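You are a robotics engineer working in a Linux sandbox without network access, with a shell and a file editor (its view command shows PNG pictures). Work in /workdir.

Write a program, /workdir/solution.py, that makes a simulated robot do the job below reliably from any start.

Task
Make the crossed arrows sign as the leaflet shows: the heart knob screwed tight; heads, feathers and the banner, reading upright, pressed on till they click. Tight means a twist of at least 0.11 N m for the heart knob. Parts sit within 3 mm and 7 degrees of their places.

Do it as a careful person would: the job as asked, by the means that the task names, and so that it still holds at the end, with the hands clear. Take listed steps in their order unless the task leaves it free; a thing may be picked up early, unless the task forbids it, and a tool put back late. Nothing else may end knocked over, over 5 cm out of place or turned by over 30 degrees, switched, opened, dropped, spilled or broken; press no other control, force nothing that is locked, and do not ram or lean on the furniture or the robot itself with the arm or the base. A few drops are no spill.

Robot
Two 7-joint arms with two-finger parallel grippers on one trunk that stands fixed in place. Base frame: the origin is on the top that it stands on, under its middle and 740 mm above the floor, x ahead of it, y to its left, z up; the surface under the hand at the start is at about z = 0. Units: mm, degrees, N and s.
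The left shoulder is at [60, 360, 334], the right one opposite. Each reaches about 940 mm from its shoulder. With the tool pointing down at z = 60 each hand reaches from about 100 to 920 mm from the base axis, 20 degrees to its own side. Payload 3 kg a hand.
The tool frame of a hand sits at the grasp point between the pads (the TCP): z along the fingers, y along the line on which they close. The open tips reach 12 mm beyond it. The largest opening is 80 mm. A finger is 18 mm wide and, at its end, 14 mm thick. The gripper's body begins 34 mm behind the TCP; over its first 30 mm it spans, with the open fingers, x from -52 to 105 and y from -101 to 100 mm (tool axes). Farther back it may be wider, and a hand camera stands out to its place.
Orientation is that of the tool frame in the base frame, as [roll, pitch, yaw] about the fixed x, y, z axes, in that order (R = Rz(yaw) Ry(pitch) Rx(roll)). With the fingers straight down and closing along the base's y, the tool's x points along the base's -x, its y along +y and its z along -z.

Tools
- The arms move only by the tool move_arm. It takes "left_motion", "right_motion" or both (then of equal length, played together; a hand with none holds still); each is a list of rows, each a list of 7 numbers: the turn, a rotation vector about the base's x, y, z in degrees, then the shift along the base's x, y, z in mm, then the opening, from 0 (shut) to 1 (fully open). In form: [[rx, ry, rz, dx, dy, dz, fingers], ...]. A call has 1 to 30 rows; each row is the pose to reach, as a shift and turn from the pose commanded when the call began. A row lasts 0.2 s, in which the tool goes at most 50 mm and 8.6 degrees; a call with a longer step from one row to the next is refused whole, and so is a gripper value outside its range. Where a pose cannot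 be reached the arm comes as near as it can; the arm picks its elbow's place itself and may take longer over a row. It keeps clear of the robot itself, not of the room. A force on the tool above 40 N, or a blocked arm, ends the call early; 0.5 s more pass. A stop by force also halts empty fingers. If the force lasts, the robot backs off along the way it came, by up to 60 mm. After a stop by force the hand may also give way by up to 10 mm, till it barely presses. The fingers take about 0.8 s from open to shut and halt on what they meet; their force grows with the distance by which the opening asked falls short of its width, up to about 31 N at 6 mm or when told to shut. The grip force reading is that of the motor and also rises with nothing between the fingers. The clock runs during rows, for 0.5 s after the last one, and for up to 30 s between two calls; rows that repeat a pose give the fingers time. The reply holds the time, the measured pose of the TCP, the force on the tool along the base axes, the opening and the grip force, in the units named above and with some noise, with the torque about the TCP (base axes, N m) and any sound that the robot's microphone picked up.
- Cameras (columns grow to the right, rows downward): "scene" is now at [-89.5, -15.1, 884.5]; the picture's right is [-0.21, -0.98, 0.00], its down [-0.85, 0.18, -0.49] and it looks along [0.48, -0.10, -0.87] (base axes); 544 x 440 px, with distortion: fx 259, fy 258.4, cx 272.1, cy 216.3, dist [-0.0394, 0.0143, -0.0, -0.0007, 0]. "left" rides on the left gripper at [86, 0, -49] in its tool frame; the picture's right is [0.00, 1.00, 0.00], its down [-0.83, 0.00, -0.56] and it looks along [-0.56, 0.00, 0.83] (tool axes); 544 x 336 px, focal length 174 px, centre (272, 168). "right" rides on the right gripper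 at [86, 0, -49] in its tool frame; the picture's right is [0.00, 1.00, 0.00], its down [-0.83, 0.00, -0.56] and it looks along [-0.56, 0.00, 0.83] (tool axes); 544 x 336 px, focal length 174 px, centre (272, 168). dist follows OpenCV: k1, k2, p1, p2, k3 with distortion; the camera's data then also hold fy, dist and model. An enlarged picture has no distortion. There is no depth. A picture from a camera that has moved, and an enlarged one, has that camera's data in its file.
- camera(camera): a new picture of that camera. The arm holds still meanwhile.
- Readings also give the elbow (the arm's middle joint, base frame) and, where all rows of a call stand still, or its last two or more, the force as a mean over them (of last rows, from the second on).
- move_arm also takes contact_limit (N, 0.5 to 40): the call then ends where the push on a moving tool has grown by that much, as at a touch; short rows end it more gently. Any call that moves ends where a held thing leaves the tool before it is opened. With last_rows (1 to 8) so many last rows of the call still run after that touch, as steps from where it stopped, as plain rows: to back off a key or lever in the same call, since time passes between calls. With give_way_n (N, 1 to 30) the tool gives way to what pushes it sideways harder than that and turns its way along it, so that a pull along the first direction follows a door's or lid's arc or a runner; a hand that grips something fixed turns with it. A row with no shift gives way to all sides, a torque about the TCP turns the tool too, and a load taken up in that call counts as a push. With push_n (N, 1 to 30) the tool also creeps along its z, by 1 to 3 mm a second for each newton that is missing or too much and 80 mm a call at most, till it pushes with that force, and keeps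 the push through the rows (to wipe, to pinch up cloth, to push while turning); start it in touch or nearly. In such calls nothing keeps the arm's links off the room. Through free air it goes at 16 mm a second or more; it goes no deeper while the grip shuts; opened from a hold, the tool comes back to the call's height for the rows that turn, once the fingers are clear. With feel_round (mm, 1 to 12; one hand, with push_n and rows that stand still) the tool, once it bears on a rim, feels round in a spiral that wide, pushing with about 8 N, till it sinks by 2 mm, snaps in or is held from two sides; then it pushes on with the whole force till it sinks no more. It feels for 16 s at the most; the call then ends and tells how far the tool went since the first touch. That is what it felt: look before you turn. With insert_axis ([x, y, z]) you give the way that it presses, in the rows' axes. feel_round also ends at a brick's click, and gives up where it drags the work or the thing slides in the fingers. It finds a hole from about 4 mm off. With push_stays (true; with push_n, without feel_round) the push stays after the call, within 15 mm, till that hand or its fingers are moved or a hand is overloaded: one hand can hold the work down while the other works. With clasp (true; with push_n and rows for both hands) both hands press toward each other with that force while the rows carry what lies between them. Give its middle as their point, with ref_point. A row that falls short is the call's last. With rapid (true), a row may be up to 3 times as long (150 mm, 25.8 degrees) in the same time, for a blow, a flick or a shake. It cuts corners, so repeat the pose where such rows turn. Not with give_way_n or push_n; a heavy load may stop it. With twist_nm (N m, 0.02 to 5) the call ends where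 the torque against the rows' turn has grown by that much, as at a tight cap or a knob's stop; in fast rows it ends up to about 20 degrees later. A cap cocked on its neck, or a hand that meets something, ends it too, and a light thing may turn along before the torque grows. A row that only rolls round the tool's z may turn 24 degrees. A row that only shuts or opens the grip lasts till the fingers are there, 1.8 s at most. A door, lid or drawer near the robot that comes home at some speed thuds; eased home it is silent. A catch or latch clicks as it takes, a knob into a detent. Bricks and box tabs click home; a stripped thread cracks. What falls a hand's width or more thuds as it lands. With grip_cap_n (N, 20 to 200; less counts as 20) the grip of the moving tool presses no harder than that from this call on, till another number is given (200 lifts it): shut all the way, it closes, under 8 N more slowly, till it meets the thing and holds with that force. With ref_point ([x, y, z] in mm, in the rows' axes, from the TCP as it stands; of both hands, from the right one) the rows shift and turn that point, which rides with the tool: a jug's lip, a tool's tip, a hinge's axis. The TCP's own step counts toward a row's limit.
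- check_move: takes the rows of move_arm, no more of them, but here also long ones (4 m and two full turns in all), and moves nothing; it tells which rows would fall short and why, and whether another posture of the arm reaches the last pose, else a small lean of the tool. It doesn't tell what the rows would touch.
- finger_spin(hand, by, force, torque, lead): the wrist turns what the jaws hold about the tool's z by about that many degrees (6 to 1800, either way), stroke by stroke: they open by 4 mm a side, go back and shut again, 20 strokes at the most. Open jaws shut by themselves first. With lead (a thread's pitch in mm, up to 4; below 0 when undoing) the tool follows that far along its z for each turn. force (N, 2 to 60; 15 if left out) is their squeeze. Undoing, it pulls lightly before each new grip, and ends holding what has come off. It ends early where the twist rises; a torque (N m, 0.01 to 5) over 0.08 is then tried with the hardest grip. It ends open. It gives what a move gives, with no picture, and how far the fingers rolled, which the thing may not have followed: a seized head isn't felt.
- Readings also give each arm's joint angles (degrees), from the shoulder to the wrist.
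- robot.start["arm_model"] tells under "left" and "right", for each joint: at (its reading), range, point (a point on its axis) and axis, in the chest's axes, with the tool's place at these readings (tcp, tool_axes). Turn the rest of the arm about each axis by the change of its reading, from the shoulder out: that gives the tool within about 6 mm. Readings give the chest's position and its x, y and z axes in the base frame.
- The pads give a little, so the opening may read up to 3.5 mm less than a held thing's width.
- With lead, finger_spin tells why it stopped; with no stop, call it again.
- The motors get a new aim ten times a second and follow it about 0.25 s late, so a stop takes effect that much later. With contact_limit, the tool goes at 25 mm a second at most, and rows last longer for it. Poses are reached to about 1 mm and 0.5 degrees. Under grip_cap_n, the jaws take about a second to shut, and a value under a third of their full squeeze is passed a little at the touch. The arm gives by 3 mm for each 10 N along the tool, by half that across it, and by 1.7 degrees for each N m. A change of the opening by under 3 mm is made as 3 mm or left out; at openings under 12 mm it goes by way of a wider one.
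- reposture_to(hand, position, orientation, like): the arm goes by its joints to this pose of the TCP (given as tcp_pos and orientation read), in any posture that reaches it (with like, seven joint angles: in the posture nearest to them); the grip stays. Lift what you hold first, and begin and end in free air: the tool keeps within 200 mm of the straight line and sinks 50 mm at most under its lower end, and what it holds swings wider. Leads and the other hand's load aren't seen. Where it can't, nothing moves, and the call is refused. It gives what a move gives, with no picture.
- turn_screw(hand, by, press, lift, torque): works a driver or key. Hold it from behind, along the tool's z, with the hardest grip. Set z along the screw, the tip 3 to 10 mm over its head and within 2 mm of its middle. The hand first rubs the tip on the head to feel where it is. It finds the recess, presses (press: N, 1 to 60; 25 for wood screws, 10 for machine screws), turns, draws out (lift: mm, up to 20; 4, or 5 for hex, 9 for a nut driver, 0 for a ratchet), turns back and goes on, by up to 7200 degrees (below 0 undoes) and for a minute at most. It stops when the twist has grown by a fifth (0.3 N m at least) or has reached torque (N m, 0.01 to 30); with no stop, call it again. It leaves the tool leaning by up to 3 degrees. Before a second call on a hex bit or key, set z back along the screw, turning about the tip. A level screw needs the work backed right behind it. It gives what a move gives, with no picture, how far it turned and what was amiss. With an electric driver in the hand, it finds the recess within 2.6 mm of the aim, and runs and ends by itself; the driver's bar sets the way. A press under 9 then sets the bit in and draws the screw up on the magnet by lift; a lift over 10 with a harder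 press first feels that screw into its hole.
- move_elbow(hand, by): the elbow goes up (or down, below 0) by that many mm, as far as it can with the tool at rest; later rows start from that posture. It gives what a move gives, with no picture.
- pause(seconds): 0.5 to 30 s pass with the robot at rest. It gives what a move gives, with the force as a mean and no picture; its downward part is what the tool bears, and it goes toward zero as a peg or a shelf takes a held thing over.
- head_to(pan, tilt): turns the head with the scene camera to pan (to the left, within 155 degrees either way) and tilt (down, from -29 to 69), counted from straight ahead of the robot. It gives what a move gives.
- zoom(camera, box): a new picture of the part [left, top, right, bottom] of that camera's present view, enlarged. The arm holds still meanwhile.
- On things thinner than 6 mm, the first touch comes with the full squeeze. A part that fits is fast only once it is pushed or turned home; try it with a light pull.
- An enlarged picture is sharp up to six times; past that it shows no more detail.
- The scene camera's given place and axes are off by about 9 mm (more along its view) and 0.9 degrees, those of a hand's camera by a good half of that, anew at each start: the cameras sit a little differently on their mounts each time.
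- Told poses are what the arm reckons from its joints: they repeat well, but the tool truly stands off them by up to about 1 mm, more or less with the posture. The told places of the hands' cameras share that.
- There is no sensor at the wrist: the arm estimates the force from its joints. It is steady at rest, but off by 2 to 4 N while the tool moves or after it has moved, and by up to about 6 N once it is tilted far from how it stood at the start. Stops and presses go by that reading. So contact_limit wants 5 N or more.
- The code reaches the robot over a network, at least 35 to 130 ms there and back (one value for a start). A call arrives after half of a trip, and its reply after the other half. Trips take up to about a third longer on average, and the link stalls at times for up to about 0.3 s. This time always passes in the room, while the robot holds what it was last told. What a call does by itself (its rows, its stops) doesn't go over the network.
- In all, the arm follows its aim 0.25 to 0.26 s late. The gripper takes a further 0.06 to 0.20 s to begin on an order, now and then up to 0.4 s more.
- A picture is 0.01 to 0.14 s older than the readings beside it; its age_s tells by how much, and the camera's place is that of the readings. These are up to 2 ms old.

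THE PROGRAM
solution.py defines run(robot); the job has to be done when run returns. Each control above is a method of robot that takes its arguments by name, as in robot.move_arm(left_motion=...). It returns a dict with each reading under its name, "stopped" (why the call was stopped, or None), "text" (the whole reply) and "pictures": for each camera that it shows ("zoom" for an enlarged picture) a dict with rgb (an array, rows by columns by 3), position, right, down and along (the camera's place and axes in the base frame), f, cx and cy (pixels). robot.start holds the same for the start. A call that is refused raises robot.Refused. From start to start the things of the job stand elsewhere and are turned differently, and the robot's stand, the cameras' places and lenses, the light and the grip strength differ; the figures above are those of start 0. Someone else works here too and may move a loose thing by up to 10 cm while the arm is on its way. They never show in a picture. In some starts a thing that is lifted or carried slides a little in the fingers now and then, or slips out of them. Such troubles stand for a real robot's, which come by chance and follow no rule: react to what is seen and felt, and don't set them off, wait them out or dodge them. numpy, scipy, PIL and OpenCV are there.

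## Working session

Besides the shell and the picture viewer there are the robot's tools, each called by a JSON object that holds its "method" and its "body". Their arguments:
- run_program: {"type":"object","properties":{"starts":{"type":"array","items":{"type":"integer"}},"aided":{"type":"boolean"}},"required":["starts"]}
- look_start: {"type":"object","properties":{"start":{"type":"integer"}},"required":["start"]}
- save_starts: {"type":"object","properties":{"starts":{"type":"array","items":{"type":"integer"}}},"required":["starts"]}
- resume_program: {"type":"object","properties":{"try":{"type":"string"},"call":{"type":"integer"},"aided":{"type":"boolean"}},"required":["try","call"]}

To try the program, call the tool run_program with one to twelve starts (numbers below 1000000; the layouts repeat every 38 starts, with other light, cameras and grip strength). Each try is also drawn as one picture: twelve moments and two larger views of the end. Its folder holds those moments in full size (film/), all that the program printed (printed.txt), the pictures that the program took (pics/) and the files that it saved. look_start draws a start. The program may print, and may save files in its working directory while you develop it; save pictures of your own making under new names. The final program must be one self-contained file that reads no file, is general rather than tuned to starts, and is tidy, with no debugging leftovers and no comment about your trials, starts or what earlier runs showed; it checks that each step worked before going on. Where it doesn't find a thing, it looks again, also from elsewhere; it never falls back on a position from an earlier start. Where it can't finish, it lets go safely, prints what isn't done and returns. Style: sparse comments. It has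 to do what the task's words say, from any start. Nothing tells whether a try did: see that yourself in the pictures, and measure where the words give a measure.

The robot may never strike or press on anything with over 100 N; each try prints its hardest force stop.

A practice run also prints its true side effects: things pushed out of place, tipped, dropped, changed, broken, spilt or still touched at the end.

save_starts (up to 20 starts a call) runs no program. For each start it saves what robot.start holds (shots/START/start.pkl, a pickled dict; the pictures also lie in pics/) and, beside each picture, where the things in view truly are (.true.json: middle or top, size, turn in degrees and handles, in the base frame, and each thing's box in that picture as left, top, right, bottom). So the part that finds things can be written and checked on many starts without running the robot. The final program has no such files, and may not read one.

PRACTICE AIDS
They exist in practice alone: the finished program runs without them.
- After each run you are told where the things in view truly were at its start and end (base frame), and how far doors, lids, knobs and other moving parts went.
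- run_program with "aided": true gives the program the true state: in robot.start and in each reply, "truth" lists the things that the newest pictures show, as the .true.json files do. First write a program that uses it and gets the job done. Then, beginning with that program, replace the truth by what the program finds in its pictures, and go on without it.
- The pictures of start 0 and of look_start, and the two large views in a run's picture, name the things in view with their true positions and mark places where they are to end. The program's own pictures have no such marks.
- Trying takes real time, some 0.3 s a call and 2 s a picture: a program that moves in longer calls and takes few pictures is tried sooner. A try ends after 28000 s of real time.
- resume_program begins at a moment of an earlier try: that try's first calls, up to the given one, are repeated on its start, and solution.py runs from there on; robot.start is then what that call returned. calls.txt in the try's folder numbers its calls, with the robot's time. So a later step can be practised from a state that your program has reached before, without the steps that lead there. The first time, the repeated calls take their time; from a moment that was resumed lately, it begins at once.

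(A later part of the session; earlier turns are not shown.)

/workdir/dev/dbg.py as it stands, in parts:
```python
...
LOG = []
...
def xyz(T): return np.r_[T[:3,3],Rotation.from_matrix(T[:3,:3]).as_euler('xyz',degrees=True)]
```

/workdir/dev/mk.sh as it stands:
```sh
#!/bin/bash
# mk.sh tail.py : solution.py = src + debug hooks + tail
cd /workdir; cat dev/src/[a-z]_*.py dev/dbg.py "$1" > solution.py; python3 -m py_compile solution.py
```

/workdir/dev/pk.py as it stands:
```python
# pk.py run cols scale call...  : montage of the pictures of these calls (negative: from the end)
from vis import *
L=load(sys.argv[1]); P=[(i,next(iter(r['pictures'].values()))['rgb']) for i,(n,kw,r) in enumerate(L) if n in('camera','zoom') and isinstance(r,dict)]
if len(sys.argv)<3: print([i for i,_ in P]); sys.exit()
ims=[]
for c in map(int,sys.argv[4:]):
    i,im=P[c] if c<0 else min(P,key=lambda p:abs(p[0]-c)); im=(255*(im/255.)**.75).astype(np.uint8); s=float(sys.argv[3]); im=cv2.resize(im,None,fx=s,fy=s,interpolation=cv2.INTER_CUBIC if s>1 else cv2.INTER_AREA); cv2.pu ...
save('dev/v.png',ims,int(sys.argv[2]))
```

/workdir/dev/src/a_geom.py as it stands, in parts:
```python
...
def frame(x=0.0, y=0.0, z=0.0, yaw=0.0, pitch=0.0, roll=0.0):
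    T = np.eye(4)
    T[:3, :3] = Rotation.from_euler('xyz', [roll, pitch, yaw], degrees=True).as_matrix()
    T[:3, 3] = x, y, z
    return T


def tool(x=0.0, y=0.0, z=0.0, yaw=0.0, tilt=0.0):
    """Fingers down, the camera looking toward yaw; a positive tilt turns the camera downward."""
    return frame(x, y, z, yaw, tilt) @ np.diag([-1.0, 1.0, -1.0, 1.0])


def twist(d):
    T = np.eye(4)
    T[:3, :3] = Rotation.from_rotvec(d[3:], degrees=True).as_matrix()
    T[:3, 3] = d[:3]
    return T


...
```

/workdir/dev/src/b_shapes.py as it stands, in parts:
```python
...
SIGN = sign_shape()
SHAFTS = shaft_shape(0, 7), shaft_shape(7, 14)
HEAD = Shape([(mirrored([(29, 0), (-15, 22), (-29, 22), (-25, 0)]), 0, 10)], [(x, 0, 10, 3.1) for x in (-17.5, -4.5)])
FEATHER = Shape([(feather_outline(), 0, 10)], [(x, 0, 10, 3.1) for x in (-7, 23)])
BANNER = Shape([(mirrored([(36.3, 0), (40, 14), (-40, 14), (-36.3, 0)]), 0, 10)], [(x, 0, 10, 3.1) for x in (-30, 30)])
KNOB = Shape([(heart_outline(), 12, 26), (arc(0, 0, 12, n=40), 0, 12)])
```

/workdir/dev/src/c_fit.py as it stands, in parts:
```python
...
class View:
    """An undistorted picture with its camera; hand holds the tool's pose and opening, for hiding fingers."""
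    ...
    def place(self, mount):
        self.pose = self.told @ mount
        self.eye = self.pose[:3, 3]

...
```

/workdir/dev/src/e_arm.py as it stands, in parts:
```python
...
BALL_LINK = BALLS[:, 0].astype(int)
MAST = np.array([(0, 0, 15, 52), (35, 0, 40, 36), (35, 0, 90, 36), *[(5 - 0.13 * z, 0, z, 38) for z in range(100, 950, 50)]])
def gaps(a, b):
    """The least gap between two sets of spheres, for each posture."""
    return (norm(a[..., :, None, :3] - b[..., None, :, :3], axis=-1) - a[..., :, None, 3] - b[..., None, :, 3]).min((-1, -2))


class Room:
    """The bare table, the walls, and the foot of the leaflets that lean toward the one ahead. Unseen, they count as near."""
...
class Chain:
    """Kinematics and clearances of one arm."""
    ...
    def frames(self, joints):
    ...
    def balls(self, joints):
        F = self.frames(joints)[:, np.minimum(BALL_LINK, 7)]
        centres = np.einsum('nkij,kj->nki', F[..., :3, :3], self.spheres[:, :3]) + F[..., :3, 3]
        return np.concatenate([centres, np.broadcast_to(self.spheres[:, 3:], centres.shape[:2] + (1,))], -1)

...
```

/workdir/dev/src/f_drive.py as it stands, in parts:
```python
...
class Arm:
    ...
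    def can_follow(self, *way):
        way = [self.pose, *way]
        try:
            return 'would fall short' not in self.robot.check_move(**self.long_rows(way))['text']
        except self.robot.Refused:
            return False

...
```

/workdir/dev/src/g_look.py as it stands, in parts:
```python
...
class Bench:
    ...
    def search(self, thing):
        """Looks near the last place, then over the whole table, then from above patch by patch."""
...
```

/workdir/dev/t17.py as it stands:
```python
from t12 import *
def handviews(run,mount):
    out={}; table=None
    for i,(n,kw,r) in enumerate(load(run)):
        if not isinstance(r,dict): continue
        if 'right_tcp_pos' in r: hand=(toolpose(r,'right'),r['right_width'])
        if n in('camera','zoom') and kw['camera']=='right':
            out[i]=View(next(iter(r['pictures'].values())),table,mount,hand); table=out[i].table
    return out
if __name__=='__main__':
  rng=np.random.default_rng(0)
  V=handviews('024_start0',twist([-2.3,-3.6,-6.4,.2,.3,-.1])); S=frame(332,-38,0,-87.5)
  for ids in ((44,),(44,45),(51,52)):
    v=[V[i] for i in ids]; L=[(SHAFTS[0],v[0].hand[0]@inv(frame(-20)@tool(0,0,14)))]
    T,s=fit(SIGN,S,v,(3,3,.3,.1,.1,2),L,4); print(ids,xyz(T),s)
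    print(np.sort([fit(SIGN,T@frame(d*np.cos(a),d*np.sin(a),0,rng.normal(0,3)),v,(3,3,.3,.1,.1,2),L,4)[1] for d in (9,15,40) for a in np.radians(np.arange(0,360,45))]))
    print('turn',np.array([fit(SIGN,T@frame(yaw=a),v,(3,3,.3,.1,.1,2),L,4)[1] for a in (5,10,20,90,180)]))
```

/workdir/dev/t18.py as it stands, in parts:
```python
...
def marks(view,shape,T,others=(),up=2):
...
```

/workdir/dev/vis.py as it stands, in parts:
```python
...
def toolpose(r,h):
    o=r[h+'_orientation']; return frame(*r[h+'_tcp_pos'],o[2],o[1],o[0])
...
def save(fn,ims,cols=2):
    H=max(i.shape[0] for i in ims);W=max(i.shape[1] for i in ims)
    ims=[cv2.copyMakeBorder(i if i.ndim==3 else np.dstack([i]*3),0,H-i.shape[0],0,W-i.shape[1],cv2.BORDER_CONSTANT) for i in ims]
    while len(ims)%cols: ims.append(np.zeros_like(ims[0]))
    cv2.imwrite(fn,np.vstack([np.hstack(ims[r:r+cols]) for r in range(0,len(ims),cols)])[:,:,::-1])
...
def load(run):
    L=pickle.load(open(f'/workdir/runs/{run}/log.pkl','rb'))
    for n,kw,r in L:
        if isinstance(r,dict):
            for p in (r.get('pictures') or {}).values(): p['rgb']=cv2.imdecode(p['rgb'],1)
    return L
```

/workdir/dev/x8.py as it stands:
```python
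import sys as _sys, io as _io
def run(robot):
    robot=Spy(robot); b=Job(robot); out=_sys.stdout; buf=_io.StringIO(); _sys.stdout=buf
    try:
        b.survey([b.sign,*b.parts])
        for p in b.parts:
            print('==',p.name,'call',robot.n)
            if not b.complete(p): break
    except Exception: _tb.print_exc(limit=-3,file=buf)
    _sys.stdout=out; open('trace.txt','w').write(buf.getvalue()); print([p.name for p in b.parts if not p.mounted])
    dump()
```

```bash
cd /workdir; cat > dev/tr.sh <<'E'
#!/bin/bash
# tr.sh run from-pattern [n]: compact trace
sed -n "/$2/,\$p" /workdir/runs/$1/trace.txt | grep -v '^ *[~^]*$\|Traceback\|raise \|^<run_path>\|^    [a-z].*self\.\|^    self\.' | sed 's/File "solution.py", //; s/  */ /g' | cut -c1-150 | head -${3:-40}
E
chmod +x dev/tr.sh; dev/tr.sh 027_start0 "== white head" 45; echo ----; dev/tr.sh 027_start3 "== white shaft" 45; echo ----; dev/tr.sh 027_start18 "== heart" 14; echo ---; dev/tr.sh 027_start22 "== heart" 14
```

```text
== white head call 266
 saw white head [ 196.3 -313.6 0. 0. 0. -55.6] 0.72 0.99
Setback: the white head is out of reach this way.
 line 1513, in advance
 line 1289, in take
 REFUSED 275 reposture_to [ 194. -294. 115.] [62. 50. 14. 77. 11. 76. 43.] it found no way there; nothing moved
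 saw white head [ 195.5 -312.6 0. 0. 0. -54.1] 0.67 1.0
Setback: the white head is out of reach this way.
 line 1259, in drag
 line 1266, in slide
 REFUSED 281 reposture_to [ 196. -313. 106.] [ 65. 39. 13. 99. 10. 37. -77.] it found no way there; nothing moved
 REFUSED 282 reposture_to [ 196. -313. 106.] [ 57. 41. 22. 100. -0. 37. -71.] it found no way there; nothing moved
 REFUSED 283 reposture_to [ 196. -313. 106.] [ 74. 38. 3. 99. 20. 38. -83.] it found no way there; nothing moved
 REFUSED 284 reposture_to [ 196. -313. 106.] [ 43. 47. 38. 99. -20. 38. -59.] it found no way there; nothing moved
 saw white head [ 196.1 -312.4 0. 0. 0. -54.2] 0.5 1.0
Setback: the white head is out of reach this way.
 line 1513, in advance
 line 1289, in take
 REFUSED 290 reposture_to [ 198. -320. 114.] [ 74. 46. 2. 81. 11. 63. -134.] it found no way there; nothing moved
 REFUSED 291 reposture_to [ 198. -320. 114.] [ 64. 47. 16. 82. -0. 62. -128.] it found no way there; nothing moved
 REFUSED 292 reposture_to [ 198. -320. 114.] [ 85. 47. -13. 81. 23. 65. -140.] it found no way there; nothing moved
 REFUSED 293 reposture_to [ 198. -320. 114.] [ 46. 55. 41. 81. -23. 65. -116.] it found no way there; nothing moved
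 REFUSED 294 reposture_to [ 198. -320. 114.] [ 39. 62. 53. 80. -36. 69. -110.] it found no way there; nothing moved
Setback: the left arm found no way.
 line 1254, in drag
 line 840, in travel
 REFUSED 295 reposture_to [ 193. -299. 114.] [ 69. 34. 9. 109. 9. 26. -46.] it found no way there; nothing moved
 REFUSED 296 reposture_to [ 193. -299. 114.] [ 62. 35. 17. 109. 0. 26. -40.] it found no way there; nothing moved
 REFUSED 297 reposture_to [ 193. -299. 114.] [ 77. 34. 1. 108. 18. 27. -52.] it found no way there; nothing moved
 saw white head [ 195.8 -312. 0. 0. 0. -54.2] 0.78 0.99
Setback: the white head is out of reach this way.
 line 1259, in drag
 line 1266, in slide
 REFUSED 303 reposture_to [ 189. -294. 114.] [ 65. 38. 12. 98. 10. 48. -106.] it found no way there; nothing moved
 REFUSED 304 reposture_to [ 189. -294. 114.] [ 56. 40. 23. 98. -0. 47. -100.] it found no way there; nothing moved
 REFUSED 305 reposture_to [ 189. -294. 114.] [ 76. 37. -0. 97. 20. 49. -112.] it found no way there; nothing moved
 REFUSED 306 reposture_to [ 189. -294. 114.] [ 40. 47. 43. 97. -20. 49. -88.] it found no way there; nothing moved
 saw white head [ 196.6 -312.5 0. 0. 0. -54.1] 0.84 1.0
Setback: the white head is out of reach this way.
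 line 1259, in drag
 line 1266, in slide
 REFUSED 312 reposture_to [ 199. -325. 114.] [ 66. 40. 12. 96. 10. 39. -77.] it found no way there; nothing moved
 REFUSED 313 reposture_to [ 199. -325. 114.] [ 58. 42. 22. 96. -0. 39. -71.] it found no way there; nothing moved
 REFUSED 314 reposture_to [ 199. -325. 114.] [ 75. 39. 1. 96. 20. 41. -83.] it found no way there; nothing moved
 REFUSED 315 reposture_to [ 199. -325. 114.] [ 43. 48. 39. 96. -20. 41. -59.] it found no way there; nothing moved
----
== white shaft call 20
 saw sign [ 390.6 -507.3 -4.6 0.5 0.4 -84.5] 0.99 0.97
 saw sign [ 372.8 -517.6 -5. -0.1 -0.7 -84.4] 0.98 0.88
 saw sign [ 378.2 -499.8 -4.5 -0.5 0.3 -84.5] 0.99 0.98
 mount right [-7. 5.7 -0. -0.7 -0.1 0.2] 0.42
 saw white shaft [ 357.1 -322.2 0. 0. 0. -15.2] 0.89 0.99
 fit white shaft [-0.2 0.1 0.5 -0.1 0. 0. ] 0.96
 grip white shaft right 10 15.2 [-0.4 0.2 -0.1 0.4 0. 0.1] [ 0.3 -1. -0.3]
 STOP 44 move_arm stopped in row 5 (right hand): the held thing left the tool; the commanded pose is now the measured one
Setback: the right hand did not arrive (stopped in row 5 (right hand): the held thing left the tool; the commanded pose is now the measured one).
 line 1306, in take
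 arm.go(raised(T, CARRY - part.pose[2, 3]), speed=12)
 line 750, in go
 saw white shaft [ 359.2 -313.3 0. 0. 0. -15.3] 0.9 0.96
 saw white shaft [ 359.2 -313.2 0. 0. 0. -15.3] 0.88 0.99
 fit white shaft [-0.2 -0.4 0. -0.1 0. 0. ] 0.95
 grip white shaft right 30 15.2 [ 0.1 0.2 0.2 0.3 0. -0. ] [ 0.5 -0.7 -1.6]
 fit sign [-0.4 -0.5 -0.5 0. -0.1 -0.1] 0.93
 held [ 0.8 -0.2 -3.5 -0.7 -3.3 -0. ] 0.97
 fit sign [-0. -0. -0.3 0. -0. 0. ] 0.89
 off [ 1.8 1. 15.9 -0.6 -3.3 -0.2]
 held [ 1.1 -0.3 -3.3 -1. -3.2 0. ] 0.97
 fit sign [-0. 0.1 -0.2 0. -0. 0. ] 0.9
 off [-0.5 -0.6 0.2 0.1 0.1 0.2]
 short 1.2 [ 0.7 0.3 -2.1] [-0.2 -0.1 -0.7 -0.1 -0. 0.1]
 push [-3.4 2.6 9. ] [-0.7 0.2 0.1 0.1 -0.1 0.1]
 fit sign [ 0.4 0.3 -0.2 0. -0.1 0. ] 0.94
 fit white shaft [ 0.6 -0.1 3.1 -0.3 1.9 0.1] 0.96
Setback: the white shaft does not sit right.
 line 1412, in attach
 line 1424, in confirm
 saw white shaft [ 354.8 -470.4 0. 0. 0. -40.8] 0.85 0.28
 saw white shaft [ 544.9 -467.6 0. 0. 0. 90.2] 0.36 0.24
 saw white shaft [ 513.7 -590.8 0. 0. 0. -19.6] 0.36 0.3
 saw white shaft [ 372.5 -516.6 0. 0. 0. -39.8] 0.8 0.42
 saw white shaft [ 545.9 -547.4 0. 0. 0. -89.8] 0.53 0.39
 saw white shaft [ 545.9 -627.8 0. 0. 0. 90. ] 0.48 0.38
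 saw white shaft [ 387.9 -499.5 0. 0. 0. -39.8] 0.84 0.41
 saw white shaft [ 544.4 -549.5 0. 0. 0. -90.1] 0.59 0.45
 saw white shaft [ 544.7 -477.7 0. 0. 0. 89.8] 0.53 0.31
 saw white shaft [ 544.6 -481.6 0. 0. 0. 89.9] 0.47 0.36
 saw white shaft [ 367.3 -509.1 0. 0. 0. -40.9] 0.84 0.51
 saw white shaft [ 430.9 -556.4 0. 0. 0. 142.5] 0.78 0.47
 saw white shaft [ 544.8 -396.4 0. 0. 0. 90. ] 0.64 0.17
 saw white shaft [ 595.8 -263.7 0. 0. 0. -130.8] 0.35 0.12
----
== heart knob call 116
 REFUSED 117 reposture_to [ 324. -393. 116.] [71. 66. 0. 46. -0. 68. 22.] it found no way there; nothing moved
 REFUSED 119 reposture_to [ 324. -393. 116.] [ 62. 68. 20. 45. -20. 70. 28.] it found no way there; nothing moved
 REFUSED 120 reposture_to [ 324. -393. 116.] [ 80. 68. -20. 45. 20. 70. 16.] it found no way there; nothing moved
 REFUSED 121 reposture_to [ 324. -393. 116.] [ 53. 73. 44. 43. -44. 75. 34.] it found no way there; nothing moved
 REFUSED 122 reposture_to [ 371. -462. 243.] [ 76. 60. -11. 48. 6. 45. -11.] it found no way there; nothing moved
Setback: the left arm found no way.
 line 1509, in advance
 line 840, in travel
 REFUSED 123 reposture_to [ 324. -393. 116.] [71. 66. 0. 46. -0. 68. 22.] it found no way there; nothing moved
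 REFUSED 124 reposture_to [ 324. -393. 116.] [ 62. 68. 20. 45. -20. 70. 28.] it found no way there; nothing moved
 REFUSED 125 reposture_to [ 324. -393. 116.] [ 80. 68. -20. 45. 20. 70. 16.] it found no way there; nothing moved
 REFUSED 126 reposture_to [ 324. -393. 116.] [ 53. 73. 44. 43. -44. 75. 34.] it found no way there; nothing moved
 REFUSED 128 reposture_to [ 324. -393. 116.] [ 88. 73. -44. 43. 44. 75. 10.] it found no way there; nothing moved
---
== heart knob call 104
 REFUSED 105 reposture_to [ 270. -353. 116.] [ 55. 53. 27. 75. -25. 58. -52.] it found no way there; nothing moved
 REFUSED 107 reposture_to [ 270. -353. 116.] [ 46. 58. 41. 74. -39. 62. -46.] it found no way there; nothing moved
 REFUSED 108 reposture_to [ 270. -353. 116.] [ 64. 50. 13. 75. -12. 56. -58.] it found no way there; nothing moved
 REFUSED 109 reposture_to [ 270. -353. 116.] [ 37. 68. 59. 72. -58. 70. -40.] it found no way there; nothing moved
Setback: the left arm found no way.
 line 1509, in advance
 line 840, in travel
 REFUSED 110 reposture_to [ 270. -353. 116.] [ 55. 53. 27. 75. -25. 58. -52.] it found no way there; nothing moved
 REFUSED 111 reposture_to [ 270. -353. 116.] [ 46. 58. 41. 74. -39. 62. -46.] it found no way there; nothing moved
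 REFUSED 112 reposture_to [ 270. -353. 116.] [ 64. 50. 13. 75. -12. 56. -58.] it found no way there; nothing moved
 REFUSED 113 reposture_to [ 270. -353. 116.] [ 37. 68. 59. 72. -58. 70. -40.] it found no way there; nothing moved
Setback: the left arm found no way.
 line 1509, in advance
```

```bash
cd /workdir; cat > dev/t20.py <<'E'
from vis import *
for run in sys.argv[1:]:
    L=load(run); room=Room(); C={h:Chain(h,L[0][2],room) for h in('left','right')}; last=L[0][2]; seen=set()
    for i,(n,kw,r) in enumerate(L):
        if n=='reposture_to':
            h=kw['hand']; o='left' if h=='right' else 'right'; q0=np.array(last[h+'_joint angles']); q1=np.array(kw['like'])
            Q=q0+np.linspace(0,1,20)[:,None]*(q1-q0); B=C[h].balls(Q)[:,(BALL_LINK>=2)&(BALL_LINK<9)]; O=np.vstack([C[o].balls(last[o+'_joint angles'])[0][:-3],C[o].foot])
            D=norm(B[:,:,None,:3]-O[None,None,:,:3],axis=-1)-B[:,:,None,3]-O[None,None,:,3]
            k=np.unravel_index(D.argmin(),D.shape); P=C[h].frames(Q)[:,7,:3,3]
            key=(tuple(np.round(q1/8)),isinstance(r,str))
            if (D.min()<170 or isinstance(r,str)) and key not in seen and len(seen)<14:
                seen.add(key); print(run[4:],i,h[0],'REF' if isinstance(r,str) else 'ok ',np.round(kw['position']),'gap %d at t%d mine %d other %d'%(D.min(),k[0],BALL_LINK[8:][k[1]],np.r_[BALL_LINK[:-3],[-1]*6][k[2]]),'end %d'%D[-1].min(),'mast %d'%gaps(B,MAST).min(),'stray %d'%norm(P-np.linspace(P[0],P[-1],20),axis=1).max(),np.round(last[o+'_joint angles']))
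        if isinstance(r,dict) and 'left_joint angles' in r: last=r
E
python3 dev/t20.py 027_start0 027_start18 027_start22
```

```text
start0 66 l ok  [ 321. -225.  104.] gap 117 at t19 mine 6 other 1 end 117 mast 115 stray 12 [ -58.   -5.   -8.  124.   -1.   60. -180.]
start0 79 l ok  [317. -53.  80.] gap 113 at t0 mine 5 other 1 end 219 mast 119 stray 7 [ -58.   -5.   -8.  124.   -1.   60. -180.]
start0 275 l REF [ 194. -294.  115.] gap 41 at t19 mine 7 other 0 end 41 mast 103 stray 67 [  -8.   -9.  -57.  124.   -8.   61. -174.]
start0 276 l ok  [ 194. -294.  115.] gap 41 at t19 mine 7 other 0 end 41 mast 139 stray 64 [  -8.   -9.  -57.  124.   -8.   61. -174.]
start0 280 l ok  [ 236. -337.  135.] gap 42 at t0 mine 7 other 0 end 62 mast 138 stray 6 [  -8.   -9.  -56.  124.   -8.   61. -174.]
start0 281 l REF [ 196. -313.  106.] gap 37 at t19 mine 6 other 0 end 37 mast 99 stray 14 [  -8.   -9.  -56.  124.   -8.   61. -174.]
start0 282 l REF [ 196. -313.  106.] gap 37 at t19 mine 6 other 0 end 37 mast 124 stray 7 [  -8.   -9.  -56.  124.   -8.   61. -174.]
start0 283 l REF [ 196. -313.  106.] gap 37 at t19 mine 6 other 0 end 37 mast 72 stray 24 [  -8.   -9.  -56.  124.   -8.   61. -174.]
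start0 284 l REF [ 196. -313.  106.] gap 37 at t19 mine 6 other 0 end 37 mast 176 stray 5 [  -8.   -9.  -56.  124.   -8.   61. -174.]
start0 285 l ok  [ 196. -313.  106.] gap 37 at t19 mine 6 other 0 end 37 mast 183 stray 9 [  -8.   -9.  -56.  124.   -8.   61. -174.]
start0 289 l ok  [ 342. -292.  149.] gap 36 at t0 mine 6 other 0 end 180 mast 175 stray 19 [  -8.   -9.  -56.  124.   -8.   61. -174.]
start0 290 l REF [ 198. -320.  114.] gap 44 at t19 mine 6 other 0 end 44 mast 64 stray 8 [  -8.   -9.  -56.  124.   -8.   61. -174.]
start0 291 l REF [ 198. -320.  114.] gap 44 at t19 mine 6 other 0 end 44 mast 97 stray 4 [  -8.   -9.  -56.  124.   -8.   61. -174.]
start0 292 l REF [ 198. -320.  114.] gap 39 at t19 mine 5 other 1 end 39 mast 31 stray 20 [  -8.   -9.  -56.  124.   -8.   61. -174.]
start18 14 l ok  [287. -70. 170.] gap 153 at t19 mine 7 other 1 end 153 mast 183 stray 120 [ -60.   -5.   -6.  124.   -0.   60. -180.]
start18 18 l ok  [304.   1. 170.] gap 153 at t0 mine 7 other 1 end 241 mast 173 stray 1 [ -60.   -5.   -6.  124.   -0.   60. -180.]
start18 81 l ok  [ 476. -253.  104.] gap 167 at t4 mine 7 other 1 end 231 mast 124 stray 33 [ -60.   -5.   -6.  124.   -0.   60. -180.]
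start18 91 l ok  [ 314. -140.   80.] gap 160 at t17 mine 5 other 1 end 160 mast 131 stray 15 [ -60.   -5.   -6.  124.   -0.   60. -180.]
start18 92 l ok  [247. -44.  80.] gap 160 at t0 mine 6 other 1 end 203 mast 116 stray 2 [ -60.   -5.   -6.  124.   -0.   60. -180.]
start18 117 l REF [ 324. -393.  116.] gap 68 at t19 mine 5 other 1 end 68 mast 69 stray 60 [ -60.   -5.   -6.  124.   -0.   60. -180.]
start18 118 l ok  [ 367. -269.  114.] gap 108 at t11 mine 6 other 1 end 120 mast 131 stray 17 [ -60.   -5.   -6.  124.   -0.   60. -180.]
start18 119 l REF [ 324. -393.  116.] gap 77 at t19 mine 5 other 1 end 77 mast 96 stray 18 [ -60.   -5.   -6.  124.   -0.   60. -180.]
start18 120 l REF [ 324. -393.  116.] gap 59 at t19 mine 5 other 1 end 59 mast 46 stray 53 [ -60.   -5.   -6.  124.   -0.   60. -180.]
start18 121 l REF [ 324. -393.  116.] gap 63 at t12 mine 5 other 1 end 86 mast 129 stray 50 [ -60.   -5.   -6.  124.   -0.   60. -180.]
start18 122 l REF [ 371. -462.  243.] gap 76 at t19 mine 5 other 1 end 76 mast 61 stray 40 [ -60.   -5.   -6.  124.   -0.   60. -180.]
start18 127 l ok  [ 563. -246.  308.] gap 120 at t0 mine 5 other 1 end 283 mast 142 stray 32 [ -60.   -5.   -6.  124.   -0.   60. -180.]
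start18 128 l REF [ 324. -393.  116.] gap 51 at t19 mine 5 other 1 end 51 mast 33 stray 31 [ -60.   -5.   -6.  124.   -0.   60. -180.]
start22 66 l ok  [ 331. -201.  104.] gap 138 at t19 mine 5 other 1 end 138 mast 123 stray 17 [ -55.   -5.  -11.  124.   -1.   60. -180.]
start22 69 l ok  [ 294. -194.  104.] gap 110 at t19 mine 5 other 1 end 110 mast 116 stray 0 [ -55.   -5.  -11.  124.   -1.   60. -180.]
start22 79 l ok  [394. -24.  80.] gap 111 at t0 mine 5 other 1 end 280 mast 112 stray 11 [ -55.   -5.  -11.  124.   -1.   60. -180.]
start22 105 l REF [ 270. -353.  116.] gap 49 at t19 mine 5 other 1 end 49 mast 128 stray 37 [ -54.   -5.  -12.  124.   -1.   60. -180.]
start22 106 l ok  [ 351. -221.  116.] gap 146 at t19 mine 7 other 1 end 146 mast 197 stray 18 [ -54.   -5.  -12.  124.   -1.   60. -180.]
start22 107 l REF [ 270. -353.  116.] gap 54 at t19 mine 5 other 1 end 54 mast 164 stray 13 [ -54.   -5.  -12.  124.   -1.   60. -180.]
start22 108 l REF [ 270. -353.  116.] gap 40 at t19 mine 5 other 1 end 40 mast 95 stray 14 [ -54.   -5.  -12.  124.   -1.   60. -180.]
start22 109 l REF [ 270. -353.  116.] gap 53 at t17 mine 5 other 1 end 54 mast 209 stray 36 [ -54.   -5.  -12.  124.   -1.   60. -180.]
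```

```bash
cd /workdir; dev/tr.sh 027_start0 "REFUSED 315" 30 | grep -v REFUSED; cat > dev/t21.py <<'E'
from vis import *
for run in sys.argv[1:]:
    L=load(run); room=Room(); C={h:Chain(h,L[0][2],room) for h in('left','right')}; last=L[0][2]
    def per(h,q,last):
        o='left' if h=='right' else 'right'; B=C[h].balls(q)[0]; O=C[o].balls(last[o+'_joint angles'])[0]
        return ' '.join('%d:'%l+'/'.join('%d'%gaps(B[BALL_LINK==l],X) for X in (C[o].foot,O[BALL_LINK==0],O[(BALL_LINK>=1)&(BALL_LINK<9)])) for l in (4,5,6,7))
    for i,(n,kw,r) in enumerate(L):
        if n=='check_move' and 'would fall short' in r['text']:
            h='left' if 'left_motion' in kw else 'right'; print(i,h,np.round(kw[h+'_motion'])[:,3:6].tolist(),r['text'][:260].replace('\n',' | ')); print('     ',per(h,last[h+'_joint angles'],last))
        if n=='reposture_to' and kw['hand']=='left' and kw['position'][1]<-280 and kw['position'][0]<260 and i<330:
            print(i,'REF' if isinstance(r,str) else 'ok ',per('left',kw['like'],last),'' if isinstance(r,str) else np.round(np.array(r['left_joint angles'])-kw['like']))
        if isinstance(r,dict) and 'left_joint angles' in r: last=r
E
python3 dev/t21.py 027_start0
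```

```text
 saw white head [ 196. -312.3 0. 0. 0. -54.3] 0.74 1.0
Setback: the white head is out of reach this way.
 line 1259, in drag
 line 1266, in slide
 saw white head [ 196.1 -312.4 0. 0. 0. -54.2] 0.86 0.98
 fit white head [ 0.5 -0.4 -0.5 0. 0. 0. ] 0.93
 slid white head [30. 0. 0. 0. 0. 0.] [26.4 -2.3 -0.2 0. 0.2 -0.1] [-5.9 2.1 12.2]
 saw white head [ 216. -313.5 0. 0. 0. -54.8] 0.93 0.99
 fit white head [-0.1 -0.6 -0.7 -0. 0. 0.1] 1.0
 grip white head left 18 54.8 [-0.4 -0.1 0.6 -0.1 -0.3 -0.2] [1.3 1.9 0. ]
 saw white head [ 278.3 -280.3 0. 0. 0. -52.7] 0.94 1.0
 fit white head [ 0.1 0.2 -0.2 0. -0. -0.1] 0.99
 grip white head left 0 43.5 [-0.1 0.4 -0.3 -0.3 -0.1 0.1] [ 0.9 0.8 -0.1]
 fit sign [-6.7 -4.4 -0. -0. -0. 2.4] 0.26
 saw sign [314.9 -15.3 0. 0. 0. -86.6] 0.76 0.9
 fit sign [-0.7 0.3 -0.3 -0.1 -0.1 -0.2] 0.45
 saw sign [315.1 -15.1 0. 0. 0. -86.7] 0.79 0.95
 fit sign [-0.9 -0.1 -0.3 -0.1 -0.1 -0.1] 0.48
 held [ 0.2 -0.5 -0.9 -0.3 0.2 0.2] 0.98
 fit sign [-0.2 0.1 -0.2 -0.1 -0.1 0.1] 0.53
 fit white shaft [-0.8 -0.4 -0. 0. 0. 0.1] 0.86
 off [ 2. -0.9 18.2 -0.3 0.1 0.1]
 held [ 0.8 -0.6 -0.9 -0.3 0. 0.2] 0.98
 fit sign [-0.3 0.2 0.1 -0.1 -0.1 -0. ] 0.3
Setback: the seat of the white head is not to be seen.
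 line 1399, in attach
271 right [[-7.0, 5.0, -60.0], [-7.0, 5.0, -90.0]] right hand would fall short: row 1, 2 (row 1: the arm would meet the robot's body; short by 11.0 mm and 0.0 degrees; no clear posture reaches the last pose from here; it does with the tool turned by [12.0, 8.0, -4.0] degrees about the base axes)
      4:644/488/557 5:596/497/592 6:554/482/583 7:528/475/575
275 REF 4:232/174/132 5:180/123/92 6:131/93/115 7:59/41/58 
276 ok  4:235/180/141 5:180/123/101 6:131/93/115 7:59/41/58 [ 0. -0. -1. -0.  1. -0. -0.]
279 left [[-2.0, 1.0, -70.0], [-2.0, 1.0, -90.0], [28.0, 1.0, -90.0]] left hand would fall short: row 1, 2 (row 1: the arm would meet the robot's body; short by 18.0 mm and 0.0 degrees; another posture of the arm reaches the last pose)
      4:236/181/142 5:182/126/102 6:133/96/116 7:61/42/59
280 ok  4:260/217/178 5:237/188/141 6:185/148/154 7:109/62/96 [ 0. -0. -0.  0.  0. -0. -0.]
281 REF 4:208/155/102 5:165/98/60 6:101/37/62 7:66/45/99 
282 REF 4:212/160/111 5:165/98/69 6:101/37/62 7:66/45/99 
283 REF 4:204/148/94 5:165/98/51 6:101/37/62 7:66/45/99 
284 REF 4:219/170/126 5:165/98/70 6:101/37/62 7:66/45/99 
285 ok  4:222/175/132 5:165/98/70 6:101/37/62 7:66/45/99 [ 0. -0. -0.  0.  0. -0.  0.]
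288 left [[1.0, -0.0, -60.0], [1.0, -0.0, -90.0]] left hand would fall short: row 1, 2 (row 1: the arm would meet the robot's body; short by 49.0 mm and 0.0 degrees; no clear posture reaches the last pose from here; it does with the tool turned by [12.0, 8.0, -4.0] degrees about the base axes)
      4:222/174/132 5:164/97/69 6:100/36/62 7:65/44/99
290 REF 4:210/142/90 5:165/93/48 6:110/44/56 7:60/45/105 
291 REF 4:214/148/99 5:165/93/57 6:110/44/56 7:60/45/105 
292 REF 4:206/135/80 5:165/93/39 6:110/44/56 7:60/45/105 
293 REF 4:221/159/117 5:165/93/75 6:110/44/56 7:60/45/105 
294 REF 4:224/164/125 5:165/93/79 6:110/44/56 7:60/45/105 
295 REF 4:214/162/102 5:166/96/49 6:112/46/63 7:61/46/71 
296 REF 4:218/167/108 5:166/96/49 6:112/46/63 7:61/46/71 
297 REF 4:210/157/94 5:166/96/49 6:112/46/63 7:61/46/71 
298 ok  4:227/178/126 5:166/96/49 6:112/46/63 7:61/46/71 [ 0. -0. -0.  0.  0. -0. -0.]
301 left [[-0.0, -0.0, -70.0], [-0.0, -0.0, -90.0], [30.0, -0.0, -90.0]] left hand would fall short: row 1, 2 (row 1: the arm would meet the robot's body; short by 69.0 mm and 0.0 degrees; another posture of the arm reaches the last pose)
      4:227/178/126 5:166/96/49 6:112/46/62 7:62/47/71
303 REF 4:221/161/101 5:170/101/59 6:108/40/46 7:72/48/97 
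304 REF 4:224/166/110 5:170/101/68 6:108/40/46 7:72/48/97 
305 REF 4:217/155/93 5:170/101/50 6:108/40/46 7:72/48/97 
306 REF 4:230/175/125 5:170/101/70 6:108/40/46 7:72/48/97 
307 ok  4:232/179/132 5:170/101/70 6:108/40/46 7:72/48/97 [ 0. -0. -0.  0.  0. -0. -0.]
310 left [[0.0, -1.0, -70.0], [0.0, -1.0, -90.0], [30.0, -1.0, -90.0]] left hand would fall short: row 1, 2 (row 1: the arm would meet the robot's body; short by 51.0 mm and 0.0 degrees; another posture of the arm reaches the last pose)
      4:232/179/131 5:170/101/70 6:108/40/46 7:72/48/97
312 REF 4:208/151/98 5:169/99/55 6:107/39/60 7:71/46/92 
313 REF 4:213/157/107 5:169/99/64 6:107/39/60 7:71/46/92 
314 REF 4:204/145/89 5:169/99/46 6:107/39/60 7:71/46/92 
315 REF 4:220/168/122 5:169/99/71 6:107/39/60 7:71/46/92 
316 ok  4:223/172/130 5:169/99/71 6:107/39/60 7:71/46/92 [-0.  0.  0. -0. -0.  0.  0.]
319 left [[-0.0, 1.0, -70.0], [-0.0, 1.0, -90.0], [30.0, 1.0, -90.0]] left hand would fall short: row 1, 2 (row 1: the arm would meet the robot's body; short by 51.0 mm and 0.0 degrees; another posture of the arm reaches the last pose)
      4:224/173/130 5:169/99/72 6:107/39/61 7:71/47/92
321 REF 4:219/164/105 5:172/103/63 6:107/38/52 7:71/46/96 
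322 REF 4:223/170/113 5:172/103/63 6:107/38/52 7:71/46/96 
323 REF 4:215/159/97 5:172/103/55 6:107/38/52 7:71/46/96 
324 ok  4:229/178/127 5:172/103/63 6:107/38/52 7:71/46/96 [ 0. -0. -0. -0.  0. -0.  0.]
```

```bash
cd /workdir; cat > dev/t20.py <<'E'
from vis import *
def seg(a,b,c,d):
    t=np.linspace(0,1,30)[:,None]; return norm((a+t*(b-a))[:,None]-(c+t*(d-c))[None],axis=2).min()
rows=[]
for run in sys.argv[1:]:
    L=load(run); room=Room(); C={h:Chain(h,L[0][2],room) for h in('left','right')}; last=L[0][2]
    for i,(n,kw,r) in enumerate(L):
        if n=='reposture_to':
            h=kw['hand']; o='left' if h=='right' else 'right'; F=C[h].frames(kw['like'])[0][:,:3,3]; G=C[o].frames(last[o+'_joint angles'])[0][:,:3,3]
            B=C[h].balls(kw['like'])[0]; O=C[o].balls(last[o+'_joint angles'])[0]
            rows.append((isinstance(r,str),gaps(B[BALL_LINK==4],O[(BALL_LINK>=0)&(BALL_LINK<9)]),seg(F[3],F[4],G[0],G[3]),seg(F[3],F[4],G[0],G[0]),gaps(B[BALL_LINK==5],O[(BALL_LINK>=1)&(BALL_LINK<9)]),gaps(B[8:-3],MAST),int(run.split('start')[1]),i))
        if isinstance(r,dict) and 'left_joint angles' in r: last=r
R=np.array(rows); R=R[R[:,1].argsort()]; _,u=np.unique(R[:,:3].round(),axis=0,return_index=True); R=R[np.sort(u)]
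print(R[(R[:,1]>112)&(R[:,1]<175)|(R[:,0]>0)&(R[:,1]>112)|(R[:,0]==0)&(R[:,1]<175)].round().astype(int))
E
python3 dev/t20.py 027_start0 027_start18 027_start22; python3 dev/pk.py 027_start0 3 1 378 380 381 387 388
```

```text
[[  1 113 233 233  64 133   0 322]
 [  1 118 240 245  77  61  18 122]
 [  1 118 213 213  75 165   0 293]
 [  1 120 248 248  77  96  18 119]
 [  1 123 234 234  72 175   0 315]
 [  1 126 239 239  71 189   0 306]
 [  1 126 221 221  80 199   0 294]
 [  0 126 254 254  49 178   0 298]
 [  1 126 241 241  71 177   0 284]
 [  0 127 248 248  64 183   0 324]
 [  1 129 258 258  86 129  18 121]
 [  0 130 241 241  72 204   0 316]
 [  1 132 226 226  93 104   0 275]
 [  0 132 246 246  71 218   0 307]
 [  0 133 248 248  71 205   0 285]
 [  0 141 256 256  99  91   0 357]
 [  0 141 235 235 101 140   0 276]
 [  0 152 261 261 110 139   0 348]]
```

View /workdir/dev/v.png

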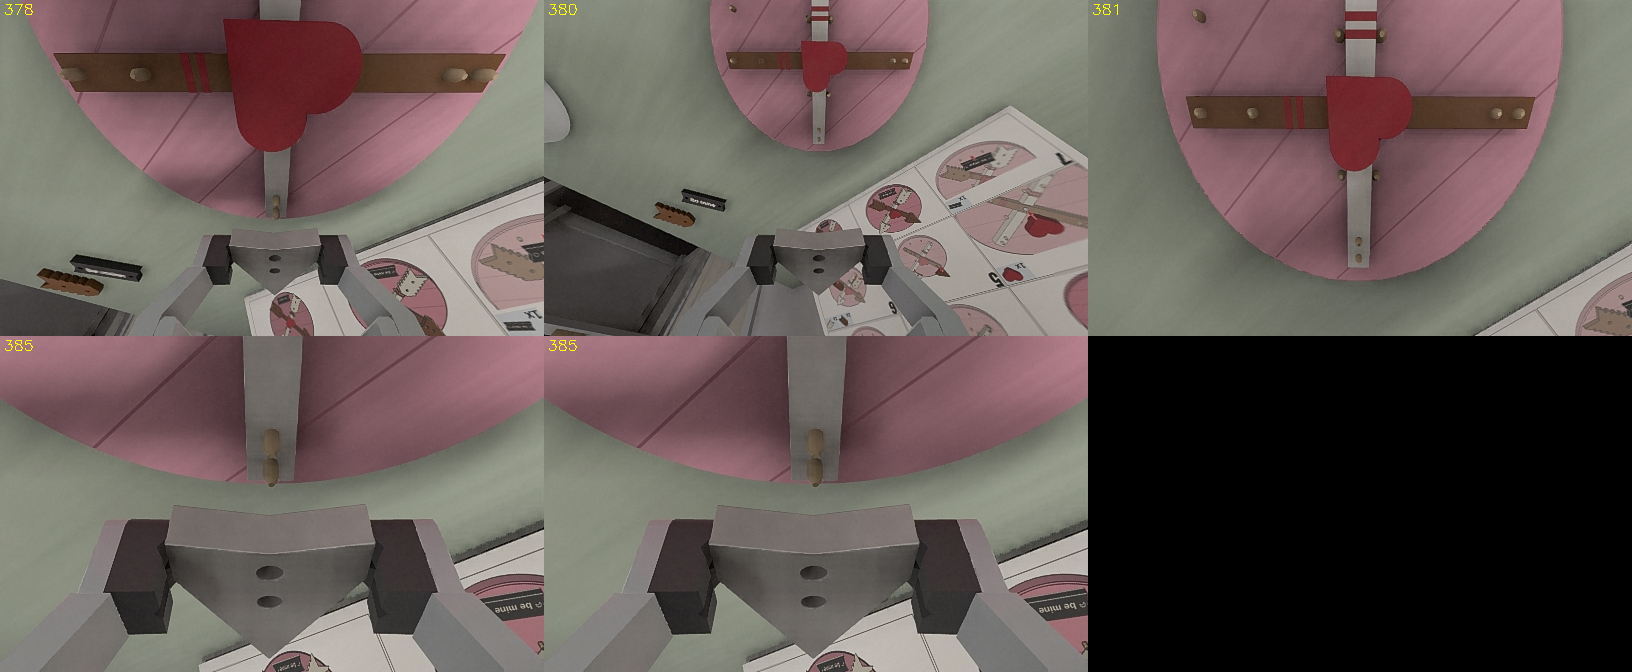

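```bash
cd /workdir; cat >> dev/dbg.py <<'E'
FITS = []; _SHAPES = [SIGN, *SHAFTS, HEAD, FEATHER, BANNER, KNOB]
_vi = View.__init__
def _init(s, *a, **k): _vi(s, *a, **k); s.call = len(LOG) - 1
View.__init__ = _init
_fit = fit
def fit(shape, T, views, spread, others=(), reach=5.0):
    out = _fit(shape, T, views, spread, others, reach)
    FITS.append((len(LOG) - 1, _SHAPES.index(shape), T, [(v.call, v.pose, v.hand, v.table) for v in views], spread, [(_SHAPES.index(s), P) for s, P in others], reach, *out))
    return out
_dump = dump
def dump(): _dump(); _pk.dump(FITS, open('fits.pkl', 'wb'))
E
cat > dev/fv.py <<'E'
# fv.py run [first last]: list fits;  fv.py run show scale i j ...: draw them
from t18 import *
SHP=[SIGN,*SHAFTS,HEAD,FEATHER,BANNER,KNOB]; SN=['sign','wshaft','bshaft','head','feather','banner','knob']
def fits(run):
    L=load(run); F=pickle.load(open(f'/workdir/runs/{run}/fits.pkl','rb')); cache={}
    def view(c,pose,hand,table):
        v=View(next(iter(L[c][2]['pictures'].values())),table,hand=hand); v.place(inv(v.told)@pose); return v
    return F,lambda i:(SHP[F[i][1]],F[i][2],[view(*v) for v in F[i][3]],F[i][4],[(SHP[s],P) for s,P in F[i][5]],F[i][6])
if __name__=='__main__':
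    F,args=fits(sys.argv[1])
    if sys.argv[2]=='show':
        ims=[]
        for i in map(int,sys.argv[4:]):
            a=args(i); T,s=fit(*a); print(i,xyz(inv(a[1])@T),round(s,2))
            for v in a[2]:
                try: ims.append(marks(v,a[0],T,a[4],float(sys.argv[3])))
                except TypeError: pass
        save('dev/v.png',ims,2 if float(sys.argv[3])>1 else 3)
    else:
        for i,f in enumerate(F):
            if int(sys.argv[2])<=f[0]<=int(sys.argv[3]): print(i,f[0],SN[f[1]],xyz(f[7]).round(1),round(f[8],2))
E
grep "mount " runs/027_start0/trace.txt; python3 - <<'E'
import sys,re; sys.path.insert(0,'/workdir/dev')
from t18 import *
L=load('027_start0'); m=[l for l in open('/workdir/runs/027_start0/trace.txt') if 'mount left' in l][0]; M=twist(np.array(re.search(r'\[(.*)\]',m).group(1).split(),float))
V={}
for i,(n,kw,r) in enumerate(L):
    if isinstance(r,dict) and 'left_tcp_pos' in r: hand=(toolpose(r,'left'),r['left_width'])
    if n in('camera','zoom') and i>375: V[i]=View(next(iter(r['pictures'].values())),np.zeros(3),M,hand)
print(list(V)); S=frame(315,-15,0,-86.7); ims=[]
O=[(SHAFTS[0],S@frame(z=18,yaw=45)),(SHAFTS[1],S@frame(z=18,yaw=135)),(KNOB,S@frame(z=32))]
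for i in (378,list(V)[-3],list(V)[-2],list(V)[-1]):
    o=O+[(HEAD,V[i].hand[0]@inv(frame(-20)@tool(0,0,14)))]
    T,s=fit(SIGN,S,[V[i]],(3,3,.3,.1,.1,2),o,6); print(i,xyz(T),s); ims.append(marks(V[i],SIGN,T,o,1.5))
save('dev/v.png',ims,2)
E
```

```text
   mount left [-1.4 -3.1  4.4  0.1 -0.2 -0.1] 0.47
   mount right [-0.3 -2.5 -6.   0.3 -0.1  0.5] 0.83
[376, 378, 380, 381, 383, 384, 385, 391, 392, 395]
378 [314.95 -14.7   -0.32  -0.11  -0.09 -86.8 ] 0.9292854415631685
391 [314.93 -14.05   0.03  -0.14  -0.07 -86.74] 0.9000924399620227
392 [315.12 -14.18  -0.03  -0.03   0.   -86.71] 0.16186130533790874
395 [313.91 -14.62   0.04   0.02  -0.02 -86.53] 0.918515675028526
```

View /workdir/dev/v.png

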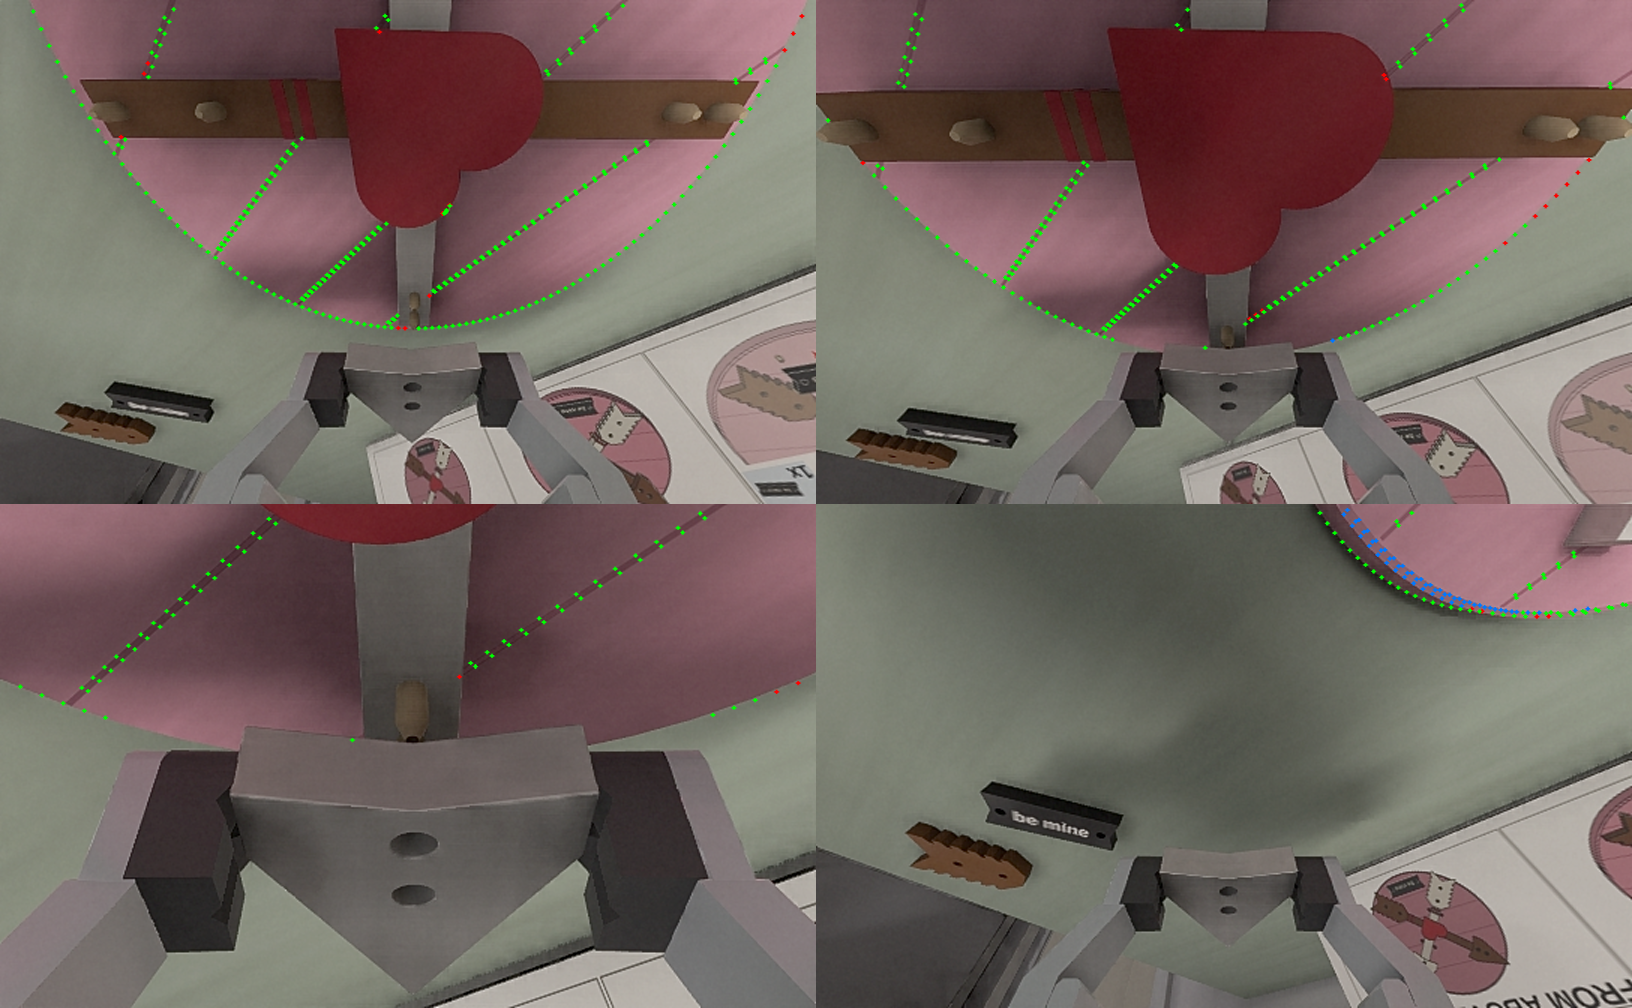

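```bash
cd /workdir; ls runs/027_start0; cat > dev/replay.py <<'E'
# replay.py run solution.py : runs a build against a run's log (same calls only)
import sys,os,pickle,cv2,numpy as np,runpy
run=sys.argv[1]; L=pickle.load(open(f'/workdir/runs/{run}/log.pkl','rb'))
for n,kw,r in L:
    if isinstance(r,dict):
        for p in (r.get('pictures') or {}).values(): p['rgb']=cv2.imdecode(p['rgb'],1)
class Robot:
    class Refused(Exception): pass
    start=L[0][2]; i=0
    def __getattr__(s,name):
        def f(**kw):
            s.i+=1; n,k,r=L[s.i]
            assert n==name,('diverged',s.i,n,name)
            if isinstance(r,str): raise s.Refused(r)
            return r
        return f
g=runpy.run_path(os.path.abspath(sys.argv[2])); os.makedirs('/workdir/runs/replay',exist_ok=True); os.chdir('/workdir/runs/replay'); g['run'](Robot())
E
dev/mk.sh dev/x8.py; time python3 dev/replay.py 027_start0 solution.py; tail -3 runs/replay/trace.txt; python3 dev/fv.py replay 377 393
```

```text
calls.txt
film
film.png
log.pkl
pics
printed.txt
solution.py
trace.txt
['white head', 'brown head', 'white feather', 'brown feather', 'banner']
  File "/workdir/solution.py", line 1382, in line_up
    raise Trouble(f'the seat of the {part.name} is not to be seen')
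<run_path>.Trouble: the seat of the white head is not to be seen
134 378 sign [315.1 -14.6  -0.3  -0.1  -0.1 -86.8] 0.45
135 381 sign [315.  -15.2   0.    0.    0.    0. ] 0.33
136 381 sign [315.1 -15.1   0.    0.    0.  -86.7] 0.95
137 383 sign [315.  -14.2  -0.3  -0.1  -0.1 -86.8] 0.48
138 385 head [387.1 -79.3  65.2  -0.3   0.1 -41.4] 0.98
139 385 sign [315.  -14.   -0.2  -0.1  -0.1 -86.7] 0.53
140 385 wshaft [314.7 -14.   18.2  -0.2  -0.1 -41.6] 0.86
141 392 head [386.9 -77.7  46.7   0.1  -0.2 -41.7] 0.98
142 392 sign [315.1 -13.7   0.1  -0.1  -0.1 -86.8] 0.3
real	1m29.056s
user	1m25.387s
sys	0m0.910s
```

```bash
cd /workdir; python3 - <<'E'
import sys; sys.path.insert(0,'/workdir/dev')
from fv import *
F,args=fits('replay')
for s,P in F[142][5]: print(SN[s],xyz(P))
print(xyz(F[142][2]))
E
python3 dev/fv.py replay show 1.2 134 142
```

```text
wshaft [314.67 -13.97  18.19  -0.19  -0.09 -41.55]
bshaft [315.51 -13.41  18.57  -0.07  -0.23  48.37]
knob [300.7    9.86  30.35   0.32   0.39 -86.11]
head [386.87 -77.75  46.74   0.1   -0.17 -41.72]
[314.99 -13.99   0.     0.     0.   -86.73]
134 [-0.72  0.28 -0.29 -0.07 -0.09 -0.2 ] 0.45
142 [-0.29  0.15  0.13 -0.13 -0.08 -0.02] 0.3
```

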